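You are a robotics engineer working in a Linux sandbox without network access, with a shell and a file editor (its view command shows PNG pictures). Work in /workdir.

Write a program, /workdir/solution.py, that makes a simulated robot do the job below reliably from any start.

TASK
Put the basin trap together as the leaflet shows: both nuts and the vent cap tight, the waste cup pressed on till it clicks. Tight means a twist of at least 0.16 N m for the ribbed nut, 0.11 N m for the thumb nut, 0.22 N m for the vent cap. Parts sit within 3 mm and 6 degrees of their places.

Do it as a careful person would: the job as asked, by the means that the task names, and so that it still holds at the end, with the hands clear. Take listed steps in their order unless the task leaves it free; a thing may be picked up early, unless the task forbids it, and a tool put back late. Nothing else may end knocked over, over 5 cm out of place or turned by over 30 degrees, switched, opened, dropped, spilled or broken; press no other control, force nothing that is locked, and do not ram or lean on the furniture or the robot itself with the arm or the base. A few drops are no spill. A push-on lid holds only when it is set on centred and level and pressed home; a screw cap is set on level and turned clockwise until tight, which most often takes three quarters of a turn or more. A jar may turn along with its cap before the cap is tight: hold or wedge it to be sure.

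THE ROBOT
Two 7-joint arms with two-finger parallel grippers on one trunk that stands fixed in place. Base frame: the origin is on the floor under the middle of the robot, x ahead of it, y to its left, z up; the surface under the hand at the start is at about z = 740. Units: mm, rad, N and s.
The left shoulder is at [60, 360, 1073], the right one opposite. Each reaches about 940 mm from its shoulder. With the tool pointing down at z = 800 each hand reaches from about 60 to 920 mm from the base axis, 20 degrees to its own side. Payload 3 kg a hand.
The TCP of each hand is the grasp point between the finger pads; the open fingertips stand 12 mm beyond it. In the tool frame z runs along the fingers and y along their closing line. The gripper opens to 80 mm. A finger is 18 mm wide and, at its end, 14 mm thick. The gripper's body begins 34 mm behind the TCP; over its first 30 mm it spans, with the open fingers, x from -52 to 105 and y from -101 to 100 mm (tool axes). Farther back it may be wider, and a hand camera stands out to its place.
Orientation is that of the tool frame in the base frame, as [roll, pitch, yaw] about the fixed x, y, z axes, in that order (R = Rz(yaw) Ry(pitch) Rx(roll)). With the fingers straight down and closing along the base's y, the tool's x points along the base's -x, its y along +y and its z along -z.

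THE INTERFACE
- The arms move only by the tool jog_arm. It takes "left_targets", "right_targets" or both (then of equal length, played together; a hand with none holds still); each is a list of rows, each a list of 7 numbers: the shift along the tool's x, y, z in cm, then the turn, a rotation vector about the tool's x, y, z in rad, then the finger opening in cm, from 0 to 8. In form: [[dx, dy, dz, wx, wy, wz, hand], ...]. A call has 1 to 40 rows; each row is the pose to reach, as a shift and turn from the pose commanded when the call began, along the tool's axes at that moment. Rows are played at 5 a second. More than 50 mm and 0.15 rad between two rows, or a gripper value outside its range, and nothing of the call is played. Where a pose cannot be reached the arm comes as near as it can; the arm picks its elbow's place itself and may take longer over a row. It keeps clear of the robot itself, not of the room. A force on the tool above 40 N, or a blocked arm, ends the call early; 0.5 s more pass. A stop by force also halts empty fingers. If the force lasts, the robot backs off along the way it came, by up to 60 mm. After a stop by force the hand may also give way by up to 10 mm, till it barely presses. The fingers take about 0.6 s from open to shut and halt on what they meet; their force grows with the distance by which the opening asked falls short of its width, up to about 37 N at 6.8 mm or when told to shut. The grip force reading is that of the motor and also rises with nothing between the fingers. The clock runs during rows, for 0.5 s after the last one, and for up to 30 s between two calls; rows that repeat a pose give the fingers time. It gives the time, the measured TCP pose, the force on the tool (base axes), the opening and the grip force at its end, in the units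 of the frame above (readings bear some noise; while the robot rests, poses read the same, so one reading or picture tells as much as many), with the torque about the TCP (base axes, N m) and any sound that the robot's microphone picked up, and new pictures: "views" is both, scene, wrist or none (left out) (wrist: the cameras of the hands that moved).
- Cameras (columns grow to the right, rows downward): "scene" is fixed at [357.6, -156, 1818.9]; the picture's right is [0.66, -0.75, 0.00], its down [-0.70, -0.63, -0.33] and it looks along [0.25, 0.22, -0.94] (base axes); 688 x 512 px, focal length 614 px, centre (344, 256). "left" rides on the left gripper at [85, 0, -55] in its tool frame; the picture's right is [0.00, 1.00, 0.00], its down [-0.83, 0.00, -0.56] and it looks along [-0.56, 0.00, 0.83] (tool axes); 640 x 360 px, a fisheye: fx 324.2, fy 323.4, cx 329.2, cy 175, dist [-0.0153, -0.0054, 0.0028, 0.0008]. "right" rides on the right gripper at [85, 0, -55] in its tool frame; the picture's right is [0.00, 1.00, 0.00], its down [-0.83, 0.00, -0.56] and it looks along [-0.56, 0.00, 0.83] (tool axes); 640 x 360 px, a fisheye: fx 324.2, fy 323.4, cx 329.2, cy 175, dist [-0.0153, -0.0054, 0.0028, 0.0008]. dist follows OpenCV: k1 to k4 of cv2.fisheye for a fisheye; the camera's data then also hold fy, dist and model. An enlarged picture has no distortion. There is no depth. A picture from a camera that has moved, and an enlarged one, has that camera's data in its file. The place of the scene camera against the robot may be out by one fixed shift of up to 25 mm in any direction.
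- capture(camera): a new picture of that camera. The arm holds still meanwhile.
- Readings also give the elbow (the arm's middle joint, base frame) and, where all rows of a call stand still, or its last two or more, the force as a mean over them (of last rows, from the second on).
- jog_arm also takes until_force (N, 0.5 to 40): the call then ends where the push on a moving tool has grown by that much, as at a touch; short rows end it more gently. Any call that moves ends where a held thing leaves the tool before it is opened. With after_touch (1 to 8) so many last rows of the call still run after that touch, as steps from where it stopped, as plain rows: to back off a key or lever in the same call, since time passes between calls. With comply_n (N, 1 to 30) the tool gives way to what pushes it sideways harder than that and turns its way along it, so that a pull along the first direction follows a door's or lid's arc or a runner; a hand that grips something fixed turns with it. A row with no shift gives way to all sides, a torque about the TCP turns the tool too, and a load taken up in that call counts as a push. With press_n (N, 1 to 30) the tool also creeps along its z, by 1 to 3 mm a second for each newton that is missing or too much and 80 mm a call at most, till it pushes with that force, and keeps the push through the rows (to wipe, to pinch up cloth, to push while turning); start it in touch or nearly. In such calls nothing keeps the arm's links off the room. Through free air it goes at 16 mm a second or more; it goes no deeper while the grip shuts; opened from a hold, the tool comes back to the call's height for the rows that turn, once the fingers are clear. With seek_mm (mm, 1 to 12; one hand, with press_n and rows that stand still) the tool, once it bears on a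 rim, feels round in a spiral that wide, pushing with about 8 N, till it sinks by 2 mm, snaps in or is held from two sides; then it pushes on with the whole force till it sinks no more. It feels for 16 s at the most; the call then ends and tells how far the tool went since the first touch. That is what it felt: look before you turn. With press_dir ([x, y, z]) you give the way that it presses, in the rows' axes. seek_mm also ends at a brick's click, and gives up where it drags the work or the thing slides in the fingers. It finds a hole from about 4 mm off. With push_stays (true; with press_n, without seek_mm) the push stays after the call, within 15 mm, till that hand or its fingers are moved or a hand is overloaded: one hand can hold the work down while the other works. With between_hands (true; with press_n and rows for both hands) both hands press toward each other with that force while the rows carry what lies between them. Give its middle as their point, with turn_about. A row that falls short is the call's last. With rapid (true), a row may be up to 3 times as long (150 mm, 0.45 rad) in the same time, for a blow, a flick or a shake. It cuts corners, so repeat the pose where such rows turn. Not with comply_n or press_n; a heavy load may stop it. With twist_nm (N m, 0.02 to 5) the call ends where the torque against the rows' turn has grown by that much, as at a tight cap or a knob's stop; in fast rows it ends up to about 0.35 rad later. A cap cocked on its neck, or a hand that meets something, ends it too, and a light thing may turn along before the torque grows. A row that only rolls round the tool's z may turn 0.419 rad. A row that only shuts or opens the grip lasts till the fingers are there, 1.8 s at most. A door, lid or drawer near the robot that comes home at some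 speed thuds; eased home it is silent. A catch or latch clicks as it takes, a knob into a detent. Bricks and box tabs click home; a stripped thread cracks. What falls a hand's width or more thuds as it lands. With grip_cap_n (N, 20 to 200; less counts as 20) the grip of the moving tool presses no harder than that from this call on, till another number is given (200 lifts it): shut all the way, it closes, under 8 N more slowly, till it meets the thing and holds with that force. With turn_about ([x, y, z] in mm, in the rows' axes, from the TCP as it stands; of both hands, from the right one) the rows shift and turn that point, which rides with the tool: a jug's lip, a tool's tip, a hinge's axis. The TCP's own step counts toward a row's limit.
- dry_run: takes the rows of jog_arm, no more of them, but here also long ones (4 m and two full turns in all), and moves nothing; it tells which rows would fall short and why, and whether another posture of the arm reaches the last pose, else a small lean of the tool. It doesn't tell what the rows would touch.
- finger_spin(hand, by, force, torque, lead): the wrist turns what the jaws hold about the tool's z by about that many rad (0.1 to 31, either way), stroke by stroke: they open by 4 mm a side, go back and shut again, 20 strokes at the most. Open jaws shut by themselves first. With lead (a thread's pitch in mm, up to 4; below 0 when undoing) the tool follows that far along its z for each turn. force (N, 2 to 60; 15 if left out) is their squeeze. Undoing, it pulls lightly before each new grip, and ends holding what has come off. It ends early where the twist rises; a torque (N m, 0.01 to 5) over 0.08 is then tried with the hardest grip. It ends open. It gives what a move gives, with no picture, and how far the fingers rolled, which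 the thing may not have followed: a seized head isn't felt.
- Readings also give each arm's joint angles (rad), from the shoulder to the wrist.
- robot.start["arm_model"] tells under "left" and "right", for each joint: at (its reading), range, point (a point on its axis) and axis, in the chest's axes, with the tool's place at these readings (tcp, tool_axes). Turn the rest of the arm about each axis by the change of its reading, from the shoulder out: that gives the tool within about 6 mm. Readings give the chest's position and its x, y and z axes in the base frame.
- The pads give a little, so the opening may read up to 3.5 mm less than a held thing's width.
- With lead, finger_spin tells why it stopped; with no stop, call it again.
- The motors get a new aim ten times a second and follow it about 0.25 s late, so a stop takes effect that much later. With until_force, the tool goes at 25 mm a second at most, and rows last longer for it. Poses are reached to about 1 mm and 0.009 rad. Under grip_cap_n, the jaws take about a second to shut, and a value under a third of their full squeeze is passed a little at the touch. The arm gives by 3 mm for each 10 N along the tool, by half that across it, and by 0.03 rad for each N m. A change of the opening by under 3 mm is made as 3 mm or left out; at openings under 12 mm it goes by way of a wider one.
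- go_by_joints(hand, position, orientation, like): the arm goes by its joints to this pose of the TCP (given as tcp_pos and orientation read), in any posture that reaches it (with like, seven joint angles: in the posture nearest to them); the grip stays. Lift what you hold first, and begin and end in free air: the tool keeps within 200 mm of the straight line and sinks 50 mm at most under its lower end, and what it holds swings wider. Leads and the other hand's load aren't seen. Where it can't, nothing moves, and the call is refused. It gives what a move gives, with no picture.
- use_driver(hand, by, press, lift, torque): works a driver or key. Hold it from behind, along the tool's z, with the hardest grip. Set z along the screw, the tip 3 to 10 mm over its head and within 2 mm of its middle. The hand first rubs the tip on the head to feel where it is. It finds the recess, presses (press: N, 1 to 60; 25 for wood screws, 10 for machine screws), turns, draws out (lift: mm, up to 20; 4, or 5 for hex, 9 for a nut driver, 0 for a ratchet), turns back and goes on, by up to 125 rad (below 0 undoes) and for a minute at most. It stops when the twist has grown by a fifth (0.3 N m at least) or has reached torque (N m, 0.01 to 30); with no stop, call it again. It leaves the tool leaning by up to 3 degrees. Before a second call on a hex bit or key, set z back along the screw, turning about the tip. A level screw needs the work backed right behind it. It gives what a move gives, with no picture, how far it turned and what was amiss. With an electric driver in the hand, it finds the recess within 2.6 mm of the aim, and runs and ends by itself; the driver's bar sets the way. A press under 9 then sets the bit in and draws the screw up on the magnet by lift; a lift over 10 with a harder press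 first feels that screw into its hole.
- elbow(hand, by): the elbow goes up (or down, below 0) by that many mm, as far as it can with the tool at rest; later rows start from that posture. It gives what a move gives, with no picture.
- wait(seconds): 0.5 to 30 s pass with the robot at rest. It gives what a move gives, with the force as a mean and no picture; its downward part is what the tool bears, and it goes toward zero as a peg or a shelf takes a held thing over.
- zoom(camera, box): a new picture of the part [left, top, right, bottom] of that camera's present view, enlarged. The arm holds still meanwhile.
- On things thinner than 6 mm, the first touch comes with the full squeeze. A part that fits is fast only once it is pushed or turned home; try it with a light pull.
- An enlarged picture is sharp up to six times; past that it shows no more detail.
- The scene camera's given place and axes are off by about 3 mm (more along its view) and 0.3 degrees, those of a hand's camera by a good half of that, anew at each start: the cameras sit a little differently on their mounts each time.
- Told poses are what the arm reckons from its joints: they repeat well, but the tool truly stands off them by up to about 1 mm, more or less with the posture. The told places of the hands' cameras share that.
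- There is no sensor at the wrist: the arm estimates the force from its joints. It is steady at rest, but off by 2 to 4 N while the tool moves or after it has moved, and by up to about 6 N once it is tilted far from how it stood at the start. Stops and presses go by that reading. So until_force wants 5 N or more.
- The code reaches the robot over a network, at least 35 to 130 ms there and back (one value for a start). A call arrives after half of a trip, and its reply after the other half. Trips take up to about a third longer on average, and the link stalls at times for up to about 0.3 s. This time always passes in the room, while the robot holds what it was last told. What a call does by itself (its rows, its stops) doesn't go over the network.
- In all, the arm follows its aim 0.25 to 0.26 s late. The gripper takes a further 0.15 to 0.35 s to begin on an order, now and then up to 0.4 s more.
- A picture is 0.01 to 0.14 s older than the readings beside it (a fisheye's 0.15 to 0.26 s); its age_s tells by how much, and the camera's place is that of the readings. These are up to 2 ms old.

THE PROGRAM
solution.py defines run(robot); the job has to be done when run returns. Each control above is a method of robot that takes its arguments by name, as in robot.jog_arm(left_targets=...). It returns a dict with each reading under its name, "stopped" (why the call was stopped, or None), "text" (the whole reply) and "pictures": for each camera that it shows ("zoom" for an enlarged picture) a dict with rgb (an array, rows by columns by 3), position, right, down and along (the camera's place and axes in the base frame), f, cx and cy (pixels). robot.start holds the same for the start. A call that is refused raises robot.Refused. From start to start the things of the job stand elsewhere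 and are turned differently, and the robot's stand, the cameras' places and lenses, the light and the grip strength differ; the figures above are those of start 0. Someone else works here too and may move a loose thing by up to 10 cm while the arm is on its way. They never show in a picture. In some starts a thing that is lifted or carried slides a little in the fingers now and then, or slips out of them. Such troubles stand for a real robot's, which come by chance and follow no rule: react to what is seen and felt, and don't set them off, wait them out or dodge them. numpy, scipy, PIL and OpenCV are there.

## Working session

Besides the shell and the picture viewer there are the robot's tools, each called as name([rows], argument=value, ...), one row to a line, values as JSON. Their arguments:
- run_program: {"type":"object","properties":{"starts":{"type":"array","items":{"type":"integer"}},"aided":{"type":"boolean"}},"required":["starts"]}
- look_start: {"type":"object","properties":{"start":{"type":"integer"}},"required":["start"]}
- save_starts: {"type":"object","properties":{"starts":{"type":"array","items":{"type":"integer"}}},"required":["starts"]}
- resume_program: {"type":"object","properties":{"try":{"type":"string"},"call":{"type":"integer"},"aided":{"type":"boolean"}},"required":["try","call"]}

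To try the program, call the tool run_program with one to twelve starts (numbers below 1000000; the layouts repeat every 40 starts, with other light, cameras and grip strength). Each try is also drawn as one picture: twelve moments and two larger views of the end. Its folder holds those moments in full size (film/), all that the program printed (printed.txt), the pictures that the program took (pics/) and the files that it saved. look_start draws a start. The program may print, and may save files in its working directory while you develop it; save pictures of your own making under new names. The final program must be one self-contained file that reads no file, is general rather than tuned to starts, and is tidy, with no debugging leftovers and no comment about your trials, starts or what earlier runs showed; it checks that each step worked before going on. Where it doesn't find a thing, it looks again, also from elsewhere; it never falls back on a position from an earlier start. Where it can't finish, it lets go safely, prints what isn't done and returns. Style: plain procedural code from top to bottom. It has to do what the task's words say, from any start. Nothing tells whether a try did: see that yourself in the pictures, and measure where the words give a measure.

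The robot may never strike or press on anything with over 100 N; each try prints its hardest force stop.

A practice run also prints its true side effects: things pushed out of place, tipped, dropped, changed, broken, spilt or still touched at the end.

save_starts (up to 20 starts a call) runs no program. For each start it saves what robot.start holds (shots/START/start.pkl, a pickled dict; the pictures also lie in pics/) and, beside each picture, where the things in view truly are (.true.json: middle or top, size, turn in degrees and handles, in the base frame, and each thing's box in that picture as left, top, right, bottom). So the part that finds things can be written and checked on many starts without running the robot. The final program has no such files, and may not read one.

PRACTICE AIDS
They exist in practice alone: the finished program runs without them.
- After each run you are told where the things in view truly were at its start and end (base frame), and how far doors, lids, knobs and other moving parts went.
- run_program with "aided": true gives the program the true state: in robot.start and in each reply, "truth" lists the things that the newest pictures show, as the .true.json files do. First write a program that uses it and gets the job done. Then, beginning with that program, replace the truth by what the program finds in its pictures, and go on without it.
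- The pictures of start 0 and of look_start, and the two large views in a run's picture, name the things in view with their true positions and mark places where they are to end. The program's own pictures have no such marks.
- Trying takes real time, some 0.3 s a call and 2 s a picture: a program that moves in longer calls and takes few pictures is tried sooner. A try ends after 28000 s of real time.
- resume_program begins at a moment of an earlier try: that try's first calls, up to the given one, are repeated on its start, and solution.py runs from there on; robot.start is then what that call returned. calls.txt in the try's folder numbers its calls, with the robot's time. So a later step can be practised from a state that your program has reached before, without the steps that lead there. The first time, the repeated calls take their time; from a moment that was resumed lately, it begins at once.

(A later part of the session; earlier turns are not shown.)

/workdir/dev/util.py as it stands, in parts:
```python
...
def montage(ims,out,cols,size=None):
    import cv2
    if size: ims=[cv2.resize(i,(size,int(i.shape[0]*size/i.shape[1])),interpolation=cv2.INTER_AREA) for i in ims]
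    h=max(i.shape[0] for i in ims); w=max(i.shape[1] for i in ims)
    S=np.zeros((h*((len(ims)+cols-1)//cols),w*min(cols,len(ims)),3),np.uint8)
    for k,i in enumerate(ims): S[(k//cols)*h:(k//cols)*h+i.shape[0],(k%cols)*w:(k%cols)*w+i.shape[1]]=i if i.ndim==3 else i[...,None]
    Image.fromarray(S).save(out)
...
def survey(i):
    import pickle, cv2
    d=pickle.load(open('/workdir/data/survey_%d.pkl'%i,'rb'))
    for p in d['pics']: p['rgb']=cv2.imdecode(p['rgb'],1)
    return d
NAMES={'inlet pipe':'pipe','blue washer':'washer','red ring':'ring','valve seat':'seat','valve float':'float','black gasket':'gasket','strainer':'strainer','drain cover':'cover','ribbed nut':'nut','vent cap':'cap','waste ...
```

```bash
cd /workdir; cat dev/util.py dev/exp.py dev/mk.sh dev/dbg.py; cat solution.py | tail -60
```

```text
import json, numpy as np, glob, os
from PIL import Image
def load(path):
    path=path.replace('.png','').replace('.json','')
    d=json.load(open(path+'.json'))
    d={k:(np.array(v) if isinstance(v,list) else v) for k,v in d.items()}
    d['rgb']=np.array(Image.open(path+'.png').convert('RGB'))
    return d
def montage(ims,out,cols,size=None):
    import cv2
    if size: ims=[cv2.resize(i,(size,int(i.shape[0]*size/i.shape[1])),interpolation=cv2.INTER_AREA) for i in ims]
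    h=max(i.shape[0] for i in ims); w=max(i.shape[1] for i in ims)
    S=np.zeros((h*((len(ims)+cols-1)//cols),w*min(cols,len(ims)),3),np.uint8)
    for k,i in enumerate(ims): S[(k//cols)*h:(k//cols)*h+i.shape[0],(k%cols)*w:(k%cols)*w+i.shape[1]]=i if i.ndim==3 else i[...,None]
    Image.fromarray(S).save(out)
def lib(upto='99'):
    ns={}
    for f in sorted(glob.glob('/workdir/src/*.py')):
        if os.path.basename(f)[:2]<=upto: exec(compile(open(f).read(),f,'exec'),ns)
    return ns
def survey(i):
    import pickle, cv2
    d=pickle.load(open('/workdir/data/survey_%d.pkl'%i,'rb'))
    for p in d['pics']: p['rgb']=cv2.imdecode(p['rgb'],1)
    return d
NAMES={'inlet pipe':'pipe','blue washer':'washer','red ring':'ring','valve seat':'seat','valve float':'float','black gasket':'gasket','strainer':'strainer','drain cover':'cover','ribbed nut':'nut','vent cap':'cap','waste cup':'cup','thumb nut':'thumb','ribbed board':'board','leaflet':'leaflet'}
NAMES={'inlet pipe':'pipe','blue washer':'washer','red ring':'ring','valve seat':'seat','valve float':'float','black gasket':'gasket','strainer':'strainer','drain cover':'cover','ribbed nut':'nut','vent cap':'cap','waste cup':'cup','thumb nut':'thumb'}
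P11=dict(cup=(469,467,740),ring=(606,524,757),strainer=(617,448,757),gasket=(630,364,757),washer=(642,287,757),nut=(817,461,740),pipe=(477,97,740),inlet=(589,114,865),vent=(589,24,885),float=(475,-352,740),thumb=(526,-230,740),seat=(586,-154,740),cover=(420,-106,740),cap=(538,-76,740))
P11={k:np.array(v,float) for k,v in P11.items()}
def say(tag,h,r):
    A=ARMS[h]; extra=[l for l in r['text'].split('\n') if not l.startswith(('left_','right_','chest','time_s','left joints','right joints'))]
    print(tag,'t',r.get('time_s'),A['at'],'w',A['width'],'g',r.get(h+'_grip_force'),'F',A['force'],'T',r.get(h+'_ft_torque'),[e[:150] if 'changed by as much' not in e else 'TOUCH' for e in extra])
def side(robot,p,half=60):
    sc=SC[0]; u,v=project(sc,np.array(p,float)); robot.zoom(camera='scene',box=[int(u-half),int(v-half*.75),int(u+half),int(v+half*.75)])
SC=[]
def begin(robot):
    if 'left' not in robot.start.get('pictures',{}) or 'right' not in robot.start['pictures']:
        r=robot.wait(seconds=0.5); r['pictures']={c:robot.capture(camera=c)['pictures'][c] for c in('left','right','scene')}; robot.start.update(r)
    read_start(robot); SC.append(robot.start['pictures']['scene'])
def over(robot,h,p,R,z=1030):
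    A=ARMS[h]; move(robot,h,np.r_[A['at'][:2],z]); move(robot,h,np.r_[p[:2],z],R); return move(robot,h,p,R,step=20,rest=3)
def look(robot,h,n,f,ax=UP,above=-30,**k):
    pic=close_up(robot,h,hull_points(n,f,ax,above),k.get('sideways',6)+2)
    return fit_part(pic,n,f,ax,above=above,**k)
def pick(robot,h,n,yaw,tip,width,squeeze=0,z=1030,**k):
    A=ARMS[h]; R=tool_axes(yaw); A['opening']=80
    over(robot,h,P11[n]+UP*(HEIGHT[n]+30),R,z)
    f,a,q=look(robot,h,n,P11[n]); f[2]=P11[n][2]
    move(robot,h,f+UP*(HEIGHT[n]+20),R,opening=min(80,width+16))
    say('down',h,move(robot,h,f+UP*(12+tip),R,step=8,rest=3))
    say('shut',h,move(robot,h,opening=squeeze,rest=4,**k))
    g=(f-A['at'])@A['axes']; print('expected in hand',np.round(g,2))
    say('lift',h,move(robot,h,A['at']+UP*40,step=10,rest=3))
    return held(robot,h,n,g)
def held(robot,h,n,g):
    A=ARMS[h]; f,a,q=look(robot,h,n,A['at']+A['axes']@g,sideways=4,depth=4,tilt=.15,squash=np.eye(3)-np.outer(A['axes'][:,1],A['axes'][:,1])*(1-A['width']/2/RADIUS[n] if n in('washer','ring','gasket') else 0))
    g=(f-A['at'])@A['axes']; print('in hand',np.round(g,2),np.round(np.degrees(a@A['axes'])[:2],1)); return g

def place(robot,h,n,g,T,R,gap=12,z=1030):
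    A=ARMS[h]; over(robot,h,T+UP*gap-R@g,R,z); g=held(robot,h,n,g)
    say('hover',h,move(robot,h,T+UP*2-R@g,R,step=4,rest=3)); print('foot',np.round(A['at']+A['axes']@g-T,2)); return g
def sink(robot,h,g,T,R,d,force=6,step=1.5):
    A=ARMS[h]; say('in',h,move(robot,h,T-UP*d-R@g,R,step=step,until_force=force)); print('foot',np.round(A['at']+A['axes']@g-T,2))
def tr(r,n): return [(t['centre'],t['yaw'],t['tilt']) for t in r.get('truth',[]) if NAMES.get(t['name'])==n]
def held(robot,h,n,g):
    A=ARMS[h]; f,a,q=look(robot,h,n,A['at']+A['axes']@g,sideways=4,depth=4,tilt=.15)
    g=(f-A['at'])@A['axes']; print('in hand',np.round(g,2),np.round(np.degrees(a@A['axes'])[:2],1)); return g
def pinch(robot,h,n,yaw,tip,side_=1,z=850,**k):
    A=ARMS[h]; R=tool_axes(yaw); A['opening']=80
    over(robot,h,P11[n]+UP*(HEIGHT[n]+30),R,z)
    f,a,q=look(robot,h,n,P11[n]); f[2]=P11[n][2]
    ri=min(r for r,z in PROFILE[n]); mid=(RADIUS[n]+np.sqrt(ri**2-64))/2; c=f+R[:,1]*mid*side_
    move(robot,h,c+UP*(HEIGHT[n]+20),R,opening=RADIUS[n]-np.sqrt(ri**2-64)+8,rest=4)
    say('down',h,move(robot,h,c+UP*(12.3+tip),R,step=4,rest=3))
    say('shut',h,move(robot,h,opening=0,rest=4,**k))
    g=(f-A['at'])@A['axes']; print('expected in hand',np.round(g,2))
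    say('lift',h,move(robot,h,A['at']+UP*40,step=10,rest=3))
    return held(robot,h,n,g)
def peek(robot,h,n): print('   truth',n,tr(robot.zoom(camera='scene',box=[280,150,440,270]),n))
def calib(robot,h,n,I,yaws,z=990):
    A=ARMS[h]; obs=[]; over(robot,h,I+UP*60,tool_axes(yaws[0]),z)
    for yaw in yaws:
        move(robot,h,I+UP*50,tool_axes(yaw),rest=3); obs.append((A['axes'],look(robot,h,n,I,above=-10)[0]))
    M=np.vstack([np.c_[np.eye(2),-R[:2,:2]] for R,f in obs]); b=np.concatenate([f[:2] for R,f in obs]); x=np.linalg.lstsq(M,b)[0]
    A['lens_shift']=np.r_[x[2:],np.mean([f[2] for R,f in obs])-I[2]]; print('cal',x,np.round(M@x-b,2),A['lens_shift']); return np.r_[x[:2],I[2]]
def both(robot,names=('thumb','cup')):
    r=robot.zoom(camera='scene',box=[280,150,440,270]); print('    ',[(n,tr(r,n)) for n in names])
def twist(robot,h,name,steps,d):
    A=ARMS[h]; move(robot,h,opening=0,rest=4); r=note(robot.wait(seconds=.5)); T0=r[h+'_ft_torque'][2]; y0=heading(h,A['at'],A['axes']); out=[]
    for k in range(steps):
        r=note(robot.jog_arm(**{h+'_targets':[[0,0,0,0,0,d,0]]*3})); out.append('%.3f:%.2f%s'%(y0-heading(h,A['at'],A['axes']),r[h+'_ft_torque'][2]-T0,r.get('heard','')))
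        if r['stopped']: print(r['stopped']); break
    T=r[h+'_ft_torque'][2]; r=note(robot.jog_arm(**{h+'_targets':[[0,0,0,0,0,0,(A['width']+12)/10]]*4})); A['opening']=A['width']
    print('twist',name,' '.join(out),'released: %.2f'%(T-r[h+'_ft_torque'][2]),tr(robot.zoom(camera='scene',box=[280,150,440,270]),name))
#!/bin/bash
# experiment build: lib up to 30 + debug + stdin
cd /workdir; cat src/10*.py src/20*.py src/30*.py dev/dbg.py dev/exp.py - > solution.py; python3 -m py_compile solution.py
def overlay(pic,name,foot,axis,above=-30,text='',squash=np.eye(3)):
    im=pic['rgb'].copy(); Fm=swing(UP,axis)
    if 'hidden' in pic: im[pic['hidden']>0]=im[pic['hidden']>0]//2+np.uint8([60,0,0])
    P,T,W=visible_edges(name,(pic['position']-foot)@Fm,above)
    for (u,v),w in zip(project(pic,foot+P@Fm.T@squash),W):
        if abs(u)<5000 and abs(v)<5000: cv2.circle(im,(int(round(u)),int(round(v))),2,(255,0,255) if w==1 else (0,255,255),-1)
    cv2.putText(im,text,(5,30),0,1,(255,255,0),2)
    return im

import pickle as _pk
_fit=fit_part; _n=[0]
def fit_part(picture,name,foot,axis=UP,**k):
    f,a,q=_fit(picture,name,foot,axis,**k); _n[0]+=1
    cv2.imwrite('fit_%03d_%s.jpg'%(_n[0],name),overlay(picture,name,f,a,k.get('above',-30),'%d %s %.2f'%(_n[0],name,q),k.get('squash',np.eye(3)))[...,::-1])
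    p=dict(picture); p['rgb']=cv2.imencode('.png',p['rgb'])[1]
    if 'hidden' in p: p['hidden']=cv2.imencode('.png',p['hidden'])[1]
    _pk.dump(dict(pic=p,name=name,foot=foot,axis=axis,k=k,out=(f,a,q),arms={h:{x:A.get(x) for x in('at','axes','width','holds','lens_shift')} for h,A in ARMS.items()}),open('fit_%03d_%s.pkl'%(_n[0],name),'wb'))
    print('   fit',_n[0],name,np.round(f,2),'d',np.round(f-foot,1),'tilt',np.round(np.degrees(a[:2]),1),'%.2f'%q)
    return f,a,q
np.set_printoptions(suppress=True,linewidth=200)
    return fit_part(pic,n,f,ax,above=above,**k)
def pick(robot,h,n,yaw,tip,width,squeeze=0,z=1030,**k):
    A=ARMS[h]; R=tool_axes(yaw); A['opening']=80
    over(robot,h,P11[n]+UP*(HEIGHT[n]+30),R,z)
    f,a,q=look(robot,h,n,P11[n]); f[2]=P11[n][2]
    move(robot,h,f+UP*(HEIGHT[n]+20),R,opening=min(80,width+16))
    say('down',h,move(robot,h,f+UP*(12+tip),R,step=8,rest=3))
    say('shut',h,move(robot,h,opening=squeeze,rest=4,**k))
    g=(f-A['at'])@A['axes']; print('expected in hand',np.round(g,2))
    say('lift',h,move(robot,h,A['at']+UP*40,step=10,rest=3))
    return held(robot,h,n,g)
def held(robot,h,n,g):
    A=ARMS[h]; f,a,q=look(robot,h,n,A['at']+A['axes']@g,sideways=4,depth=4,tilt=.15,squash=np.eye(3)-np.outer(A['axes'][:,1],A['axes'][:,1])*(1-A['width']/2/RADIUS[n] if n in('washer','ring','gasket') else 0))
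    g=(f-A['at'])@A['axes']; print('in hand',np.round(g,2),np.round(np.degrees(a@A['axes'])[:2],1)); return g

def place(robot,h,n,g,T,R,gap=12,z=1030):
    A=ARMS[h]; over(robot,h,T+UP*gap-R@g,R,z); g=held(robot,h,n,g)
    say('hover',h,move(robot,h,T+UP*2-R@g,R,step=4,rest=3)); print('foot',np.round(A['at']+A['axes']@g-T,2)); return g
def sink(robot,h,g,T,R,d,force=6,step=1.5):
    A=ARMS[h]; say('in',h,move(robot,h,T-UP*d-R@g,R,step=step,until_force=force)); print('foot',np.round(A['at']+A['axes']@g-T,2))
def tr(r,n): return [(t['centre'],t['yaw'],t['tilt']) for t in r.get('truth',[]) if NAMES.get(t['name'])==n]
def held(robot,h,n,g):
    A=ARMS[h]; f,a,q=look(robot,h,n,A['at']+A['axes']@g,sideways=4,depth=4,tilt=.15)
    g=(f-A['at'])@A['axes']; print('in hand',np.round(g,2),np.round(np.degrees(a@A['axes'])[:2],1)); return g
def pinch(robot,h,n,yaw,tip,side_=1,z=850,**k):
    A=ARMS[h]; R=tool_axes(yaw); A['opening']=80
    over(robot,h,P11[n]+UP*(HEIGHT[n]+30),R,z)
    f,a,q=look(robot,h,n,P11[n]); f[2]=P11[n][2]
    ri=min(r for r,z in PROFILE[n]); mid=(RADIUS[n]+np.sqrt(ri**2-64))/2; c=f+R[:,1]*mid*side_
    move(robot,h,c+UP*(HEIGHT[n]+20),R,opening=RADIUS[n]-np.sqrt(ri**2-64)+8,rest=4)
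    say('down',h,move(robot,h,c+UP*(12.3+tip),R,step=4,rest=3))
    say('shut',h,move(robot,h,opening=0,rest=4,**k))
    g=(f-A['at'])@A['axes']; print('expected in hand',np.round(g,2))
    say('lift',h,move(robot,h,A['at']+UP*40,step=10,rest=3))
    return held(robot,h,n,g)
def peek(robot,h,n): print('   truth',n,tr(robot.zoom(camera='scene',box=[280,150,440,270]),n))
def calib(robot,h,n,I,yaws,z=990):
    A=ARMS[h]; obs=[]; over(robot,h,I+UP*60,tool_axes(yaws[0]),z)
    for yaw in yaws:
        move(robot,h,I+UP*50,tool_axes(yaw),rest=3); obs.append((A['axes'],look(robot,h,n,I,above=-10)[0]))
    M=np.vstack([np.c_[np.eye(2),-R[:2,:2]] for R,f in obs]); b=np.concatenate([f[:2] for R,f in obs]); x=np.linalg.lstsq(M,b)[0]
    A['lens_shift']=np.r_[x[2:],np.mean([f[2] for R,f in obs])-I[2]]; print('cal',x,np.round(M@x-b,2),A['lens_shift']); return np.r_[x[:2],I[2]]
def both(robot,names=('thumb','cup')):
    r=robot.zoom(camera='scene',box=[280,150,440,270]); print('    ',[(n,tr(r,n)) for n in names])
def twist(robot,h,name,steps,d):
    A=ARMS[h]; move(robot,h,opening=0,rest=4); r=note(robot.wait(seconds=.5)); T0=r[h+'_ft_torque'][2]; y0=heading(h,A['at'],A['axes']); out=[]
    for k in range(steps):
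        r=note(robot.jog_arm(**{h+'_targets':[[0,0,0,0,0,d,0]]*3})); out.append('%.3f:%.2f%s'%(y0-heading(h,A['at'],A['axes']),r[h+'_ft_torque'][2]-T0,r.get('heard','')))
        if r['stopped']: print(r['stopped']); break
    T=r[h+'_ft_torque'][2]; r=note(robot.jog_arm(**{h+'_targets':[[0,0,0,0,0,0,(A['width']+12)/10]]*4})); A['opening']=A['width']
    print('twist',name,' '.join(out),'released: %.2f'%(T-r[h+'_ft_torque'][2]),tr(robot.zoom(camera='scene',box=[280,150,440,270]),name))
def run(robot):
    begin(robot); out=[]; truth={}
    for t in robot.start.get('truth',[]): truth[t['name']]=t
    for h,s in (('left',1),('right',-1)):
        for x,y,lean in ((500,170,-.35),(720,170,-.35),(720,480,-.3),(500,480,-.35)):
            move(robot,h,np.array([x,s*y,1110.]),tool_axes(0,lean),rest=3,step=40)
            r=robot.capture(camera=h); p=dict(r['pictures'][h]); p['rgb']=cv2.imencode('.png',p['rgb'])[1]; p['hand']=h; p['at']=ARMS[h]['at']; p['axes']=ARMS[h]['axes']; out.append(p)
            for t in r.get('truth',[]): truth[t['name']]=t
    _pk.dump(dict(pics=out,truth=truth),open('survey.pkl','wb'))
```

```bash
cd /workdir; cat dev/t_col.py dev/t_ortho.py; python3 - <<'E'
import sys; sys.path.insert(0,'dev')
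from util import *
d=survey(3)
montage([p['rgb'] for p in d['pics']],'pics/s3.png',2)
for k,t in d['truth'].items(): print(k,t)
print({k:v for k,v in d['pics'][0].items() if k!='rgb'})
E
```

```text
import sys; sys.path.insert(0,'dev')
from util import *; import cv2
globals().update(lib('30'))
S={'pipe':(16,80),'washer':(18.6,8),'ring':(21,5),'seat':(12.5,23),'float':(0,20),'gasket':(24.6,6),'strainer':(22,3),'cover':(14,19.5),'nut':(21,25),'cap':(20,41),'cup':(24,39),'thumb':(8,12)}
out={k:[] for k in list(S)+['wood','table','cupin']}
for i in range(20):
    d=survey(i)
    for p in d['pics']:
        c=np.log(cv2.GaussianBlur(p['rgb'].astype(np.float32),(0,0),.6)+10)
        F=np.dstack([c[...,1]-c[...,0],c[...,1]-c[...,2],c[...,1]])
        g=(F[...,0]>.15)&(F[...,1]>0.03); ref=np.median(F[g],0); F=F-ref
        def samp(P):
            uv=project(p,P).round().astype(int); ok=(uv[:,0]>60)&(uv[:,0]<580)&(uv[:,1]>2)&(uv[:,1]<230)
            return F[uv[ok,1],uv[ok,0]]
        for t in d['truth'].values():
            n=NAMES[t['name']]; c0=np.array(t['centre'],float)
            if n in S:
                c0[2]=757 if n in('washer','ring','gasket','strainer') else 740
                out[n].append(samp(c0+circle(*S[n],12)))
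                if n=='cup': out['cupin'].append(samp(c0+circle(12,42,12)))
                if n in('seat','cover','cap','thumb'): out['table'].append(samp(c0+circle(70,0,12)))
            if n=='board':
                a=np.radians(t['yaw']); u=np.array([np.cos(a),np.sin(a),0]); v=np.cross(UP,u)
                out['wood'].append(samp(c0+np.array([u*s+v*w for s in(-130,-80,0,80,130) for w in(-22,22)])))
        if p is d['pics'][0]: print(i,np.round(ref,2),end='; ')
print()
for n,v in out.items():
    v=np.vstack(v); q=np.percentile(v,[5,25,50,75,95],axis=0).T
    print('%-9s'%n,' | '.join(' '.join('%5.2f'%x for x in r) for r in q))
import sys; sys.path.insert(0,'dev')
from util import *; import cv2
globals().update(lib('30'))
d=survey(11); ims=[]
xs=np.arange(500,680,.5); ys=np.arange(-80,230,.5); Y,X=np.meshgrid(ys,xs)
for z in (752,790,800,810,830,850):
    acc=[]
    for k in (0,1,5):
        p=d['pics'][k]; uv=project(p,np.dstack([X,Y,X*0+z])).astype(np.float32); acc.append(cv2.remap(p['rgb'],uv,None,cv2.INTER_CUBIC))
    im=np.mean(acc,0).astype(np.uint8)
    for y in range(-60,230,20): cv2.line(im,(int((y+80)*2),0),(int((y+80)*2),8),(255,255,0),1); cv2.putText(im,str(y),(int((y+80)*2)-10,20),0,.35,(255,255,0))
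    for x in range(520,680,20): cv2.line(im,(0,int((x-500)*2)),(8,int((x-500)*2)),(255,255,0),1); cv2.putText(im,str(x),(10,int((x-500)*2)+4),0,.35,(255,255,0))
    cv2.putText(im,'z=%d'%z,(500,350),0,.7,(0,255,255),2); ims.append(im)
montage(ims,'pics/s.png',2)
# side view on the plane x=589.5 from the near views
ims=[]; zs=np.arange(900,730,-.5); Y,Z=np.meshgrid(ys,zs)
for k,x in ((0,589.5),(4,589.5),(3,589.5),(7,589.5)):
    p=d['pics'][k]; uv=project(p,np.dstack([Y*0+x,Y,Z])).astype(np.float32); ims.append(cv2.remap(p['rgb'],uv,None,cv2.INTER_CUBIC))
inlet pipe {'name': 'inlet pipe', 'centre': [505.0, 311.0, 782.0], 'size': [32.0, 32.0, 85.0], 'yaw': -123.0, 'tilt': 0, 'foot_top_z': [740.0, 825.0]}
blue washer {'name': 'blue washer', 'centre': [618.0, 93.0, 761.0], 'size': [41.0, 41.0, 8.0], 'yaw': -92.0, 'tilt': 0, 'foot_top_z': [757.0, 765.0]}
red ring {'name': 'red ring', 'centre': [626.0, 333.0, 759.0], 'size': [47.0, 47.0, 5.0], 'yaw': -92.0, 'tilt': 0, 'foot_top_z': [757.0, 762.0]}
valve seat {'name': 'valve seat', 'centre': [478.0, -485.0, 752.0], 'size': [32.0, 32.0, 23.0], 'yaw': 76.0, 'tilt': 0, 'foot_top_z': [740.0, 763.0]}
valve float {'name': 'valve float', 'centre': [526.0, -445.0, 756.0], 'size': [16.0, 16.0, 33.0], 'yaw': -44.0, 'tilt': 0, 'foot_top_z': [740.0, 773.0]}
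black gasket {'name': 'black gasket', 'centre': [620.0, 171.0, 760.0], 'size': [57.0, 57.0, 6.0], 'yaw': -92.0, 'tilt': 0, 'foot_top_z': [757.0, 763.0]}
strainer {'name': 'strainer', 'centre': [623.0, 256.0, 762.0], 'size': [57.0, 57.0, 11.0], 'yaw': -92.0, 'tilt': 0, 'foot_top_z': [757.0, 768.0]}
drain cover {'name': 'drain cover', 'centre': [568.0, -333.0, 751.0], 'size': [54.0, 54.0, 21.0], 'yaw': 180.0, 'tilt': 0, 'foot_top_z': [740.0, 761.0]}
ribbed nut {'name': 'ribbed nut', 'centre': [464.0, 1.0, 753.0], 'size': [52.0, 52.0, 25.0], 'yaw': -99.0, 'tilt': 0, 'foot_top_z': [740.0, 765.0]}
vent cap {'name': 'vent cap', 'centre': [408.0, -363.0, 761.0], 'size': [46.0, 46.0, 41.0], 'yaw': -9.0, 'tilt': 0, 'foot_top_z': [740.0, 781.0]}
waste cup {'name': 'waste cup', 'centre': [402.0, 131.0, 774.0], 'size': [57.0, 57.0, 68.0], 'yaw': 109.0, 'tilt': 0, 'foot_top_z': [740.0, 808.0]}
thumb nut {'name': 'thumb nut', 'centre': [662.0, -104.0, 746.0], 'size': [25.0, 25.0, 12.0], 'yaw': 111.0, 'tilt': 0, 'foot_top_z': [740.0, 752.0]}
ribbed board {'name': 'ribbed board', 'centre': [622.0, 211.0, 748.0], 'size': [290.0, 60.0, 17.0], 'yaw': -92.0, 'tilt': 0, 'foot_top_z': [740.0, 757.0]}
leaflet {'name': 'leaflet', 'centre': [807.0, -164.0, 873.0], 'size': [420.0, 193.0, 265.0], 'yaw': -93.0, 'tilt': 0, 'foot_top_z': [740.0, 1005.0]}
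{'position': array([ 439.5,  169.9, 1190.3]), 'right': array([-1.5e-03,  1.0e+00, -9.0e-04]), 'down': array([0.9693, 0.0017, 0.2458]), 'along': array([ 2.458e-01, -5.000e-04, -9.693e-01]), 'f': 324.2, 'cx': 329.2, 'cy': 175.0, 'fy': 323.4, 'dist': array([-0.0153, -0.0054,  0.0028,  0.0008]), 'model': 'fisheye', 'age_s': 0.24, 'hand': 'left', 'at': array([ 499.9,  170.3, 1110. ]), 'axes': array([[-0.93971395, -0.00213727, -0.34195486],
       [-0.00149664,  0.9999966 , -0.00213727],
       [ 0.34195826, -0.00149664, -0.93971395]])}
```

View /workdir/pics/s3.png

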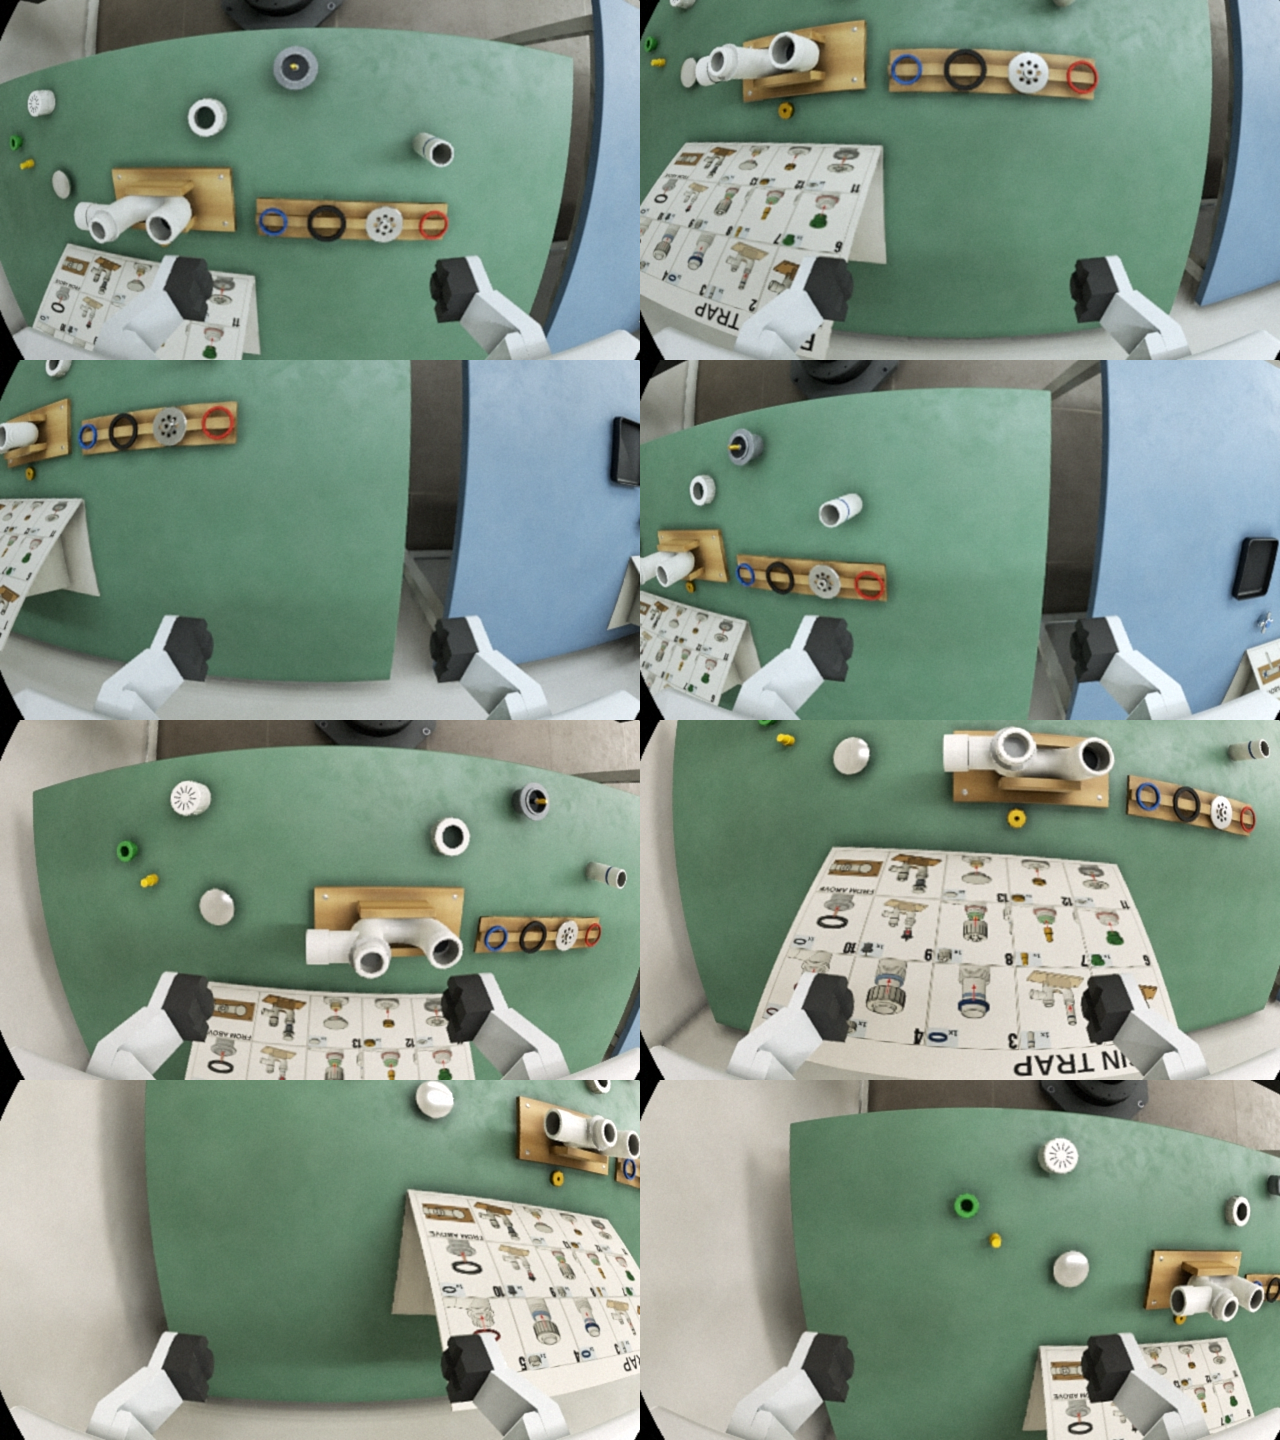

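View /workdir/start0/pics/000_scene.png

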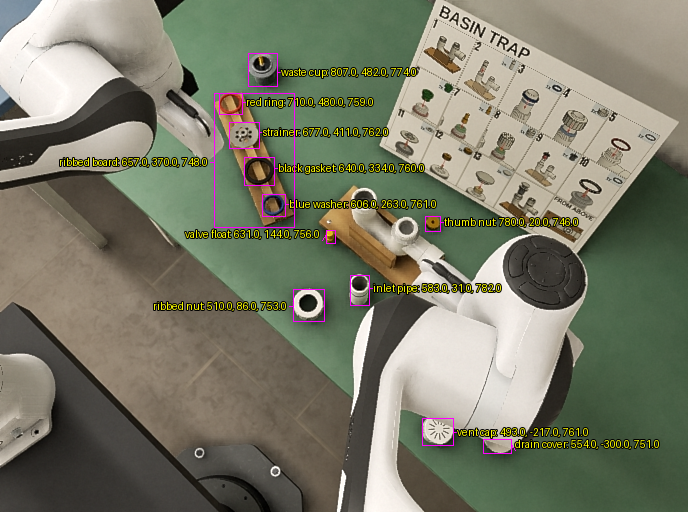

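```bash
cd /workdir; python3 - <<'E'
import sys; sys.path.insert(0,'dev')
from util import *
order=['leaflet','board','washer','ring','pipe','nut','cup','seat','float','cap','thumb','cover']
print('   '+' '.join('%-10s'%n for n in order))
for i in range(20):
    d=survey(i); T={NAMES[k]:t for k,t in d['truth'].items()}
    print('%2d'%i,' '.join(('%4d,%-5d'%tuple(T[n]['centre'][:2]) if n in T else '   -      ') for n in order), T['leaflet']['yaw'],T['board']['yaw'])
E
```

```text
   leaflet    board      washer     ring       pipe       nut        cup        seat       float      cap        thumb      cover     
 0  963,6      657,370    606,263    710,480    583,31     510,86     807,482    567,-47    631,144    493,-217   780,20     554,-300  -82.0 -116.0
 1  877,-193   633,197    631,79     635,319    417,343    740,192    526,279    688,-69    497,-141   426,-263   472,-74    624,-471  -81.0 -91.0
 2  787,78     567,321    548,205    586,442    419,-5     440,393    433,123    636,-21    527,-193   483,-404   562,-424   471,-295  -86.0 -99.0
 3  807,-164   622,211    618,93     626,333    505,311    464,1      402,131    478,-485   526,-445   408,-363   662,-104   568,-333  -93.0 -92.0
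 4 1008,-110   700,323    740,212    659,438    706,130    491,-75    503,132    611,-194   558,-59    684,-222   612,-482   748,-412  -105.0 -70.0
 5  853,-5     673,409    646,294    700,528    428,331    515,282    641,650    523,-215   699,91     484,126    617,-255   539,-64   -84.0 -103.0
 6  945,-35    728,288    709,171    748,408    502,172    574,251    593,446    793,-298   593,-209   609,-138   461,-71    779,-95   -86.0 -99.0
 7  829,-328   579,65     555,-51    604,184    584,250    431,13     383,123    530,-398   466,-539   643,-345   362,-231   408,-382  -99.0 -102.0
 8  977,14     753,268    716,156    791,384    588,406    620,167    851,483    826,-232   836,-118   646,-269   612,-175   667,-409  -87.0 -108.0
 9  841,-123   559,317    583,202    534,436    671,-2     770,145    400,152    532,-196   402,-266   447,-402   588,-215   366,-85   -88.0 -78.0
10  778,-165   684,218    719,105    647,334    359,-2     501,116    553,372    360,-114   484,-260   548,-230   416,-85    556,-442  -94.0 -72.0
11  837,-59    624,404    642,287    606,524    477,97     817,461    469,467    586,-154   475,-352   538,-76    526,-230   420,-106  -92.0 -81.0
12  918,-189   645,257    653,140    637,379    521,-25    759,428    473,148    449,-80    729,-263   524,-392   731,-116   581,-210  -91.0 -86.0
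13  965,-178   763,245    812,137    712,356    586,279    608,8      606,417    589,-119   599,-440   792,-250   698,-183   661,-335  -92.0 -65.0
14  967,33     623,271    622,153    625,393    783,16     512,49     496,187    682,-226   594,-218   756,-110   511,-136   524,-252  -83.0 -91.0
15 1026,99     798,326    758,216    841,441    536,406    561,231    672,366    738,-76    601,7      506,45     609,-103   590,-300  -80.0 -110.0
16  928,51     652,347    693,236    609,461    453,185    646,575    474,59     398,-8     681,121    415,-231   474,282    694,-82   -86.0 -70.0
17  842,-147   746,282    750,165    742,404    410,467    453,258    596,223    662,-302   415,73     419,-397   625,-226   495,-287  -78.0 -88.0Traceback (most recent call last):
  File "<stdin>", line 7, in <module>
KeyError: 'leaflet'
```

```bash
cd /workdir; python3 - <<'E'
import sys; sys.path.insert(0,'dev')
from util import *
for i in (18,19):
    d=survey(i); T={NAMES[k]:t for k,t in d['truth'].items()}
    print(i,{k:t['centre'] for k,t in T.items()})
d=survey(18)
montage([p['rgb'] for p in d['pics']],'pics/s3.png',2)
E
```

```text
18 {'pipe': [671.0, 218.0, 782.0], 'washer': [799.0, 239.0, 761.0], 'ring': [830.0, 477.0, 759.0], 'seat': [781.0, -330.0, 752.0], 'float': [815.0, -139.0, 756.0], 'gasket': [809.0, 316.0, 760.0], 'strainer': [820.0, 400.0, 762.0], 'cover': [676.0, -15.0, 751.0], 'nut': [554.0, -3.0, 753.0], 'cap': [697.0, -207.0, 761.0], 'cup': [937.0, 240.0, 774.0], 'thumb': [621.0, 221.0, 746.0], 'board': [814.0, 356.0, 748.0]}
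19 {'pipe': [469.0, 356.0, 782.0], 'washer': [690.0, 320.0, 761.0], 'ring': [683.0, 560.0, 759.0], 'seat': [494.0, 134.0, 752.0], 'float': [469.0, -187.0, 756.0], 'gasket': [688.0, 398.0, 760.0], 'strainer': [685.0, 483.0, 762.0], 'cover': [514.0, -18.0, 751.0], 'nut': [581.0, 417.0, 753.0], 'cap': [573.0, -280.0, 761.0], 'cup': [547.0, 270.0, 774.0], 'thumb': [679.0, -98.0, 746.0], 'leaflet': [883.0, 89.0, 873.0], 'board': [687.0, 438.0, 748.0]}
```

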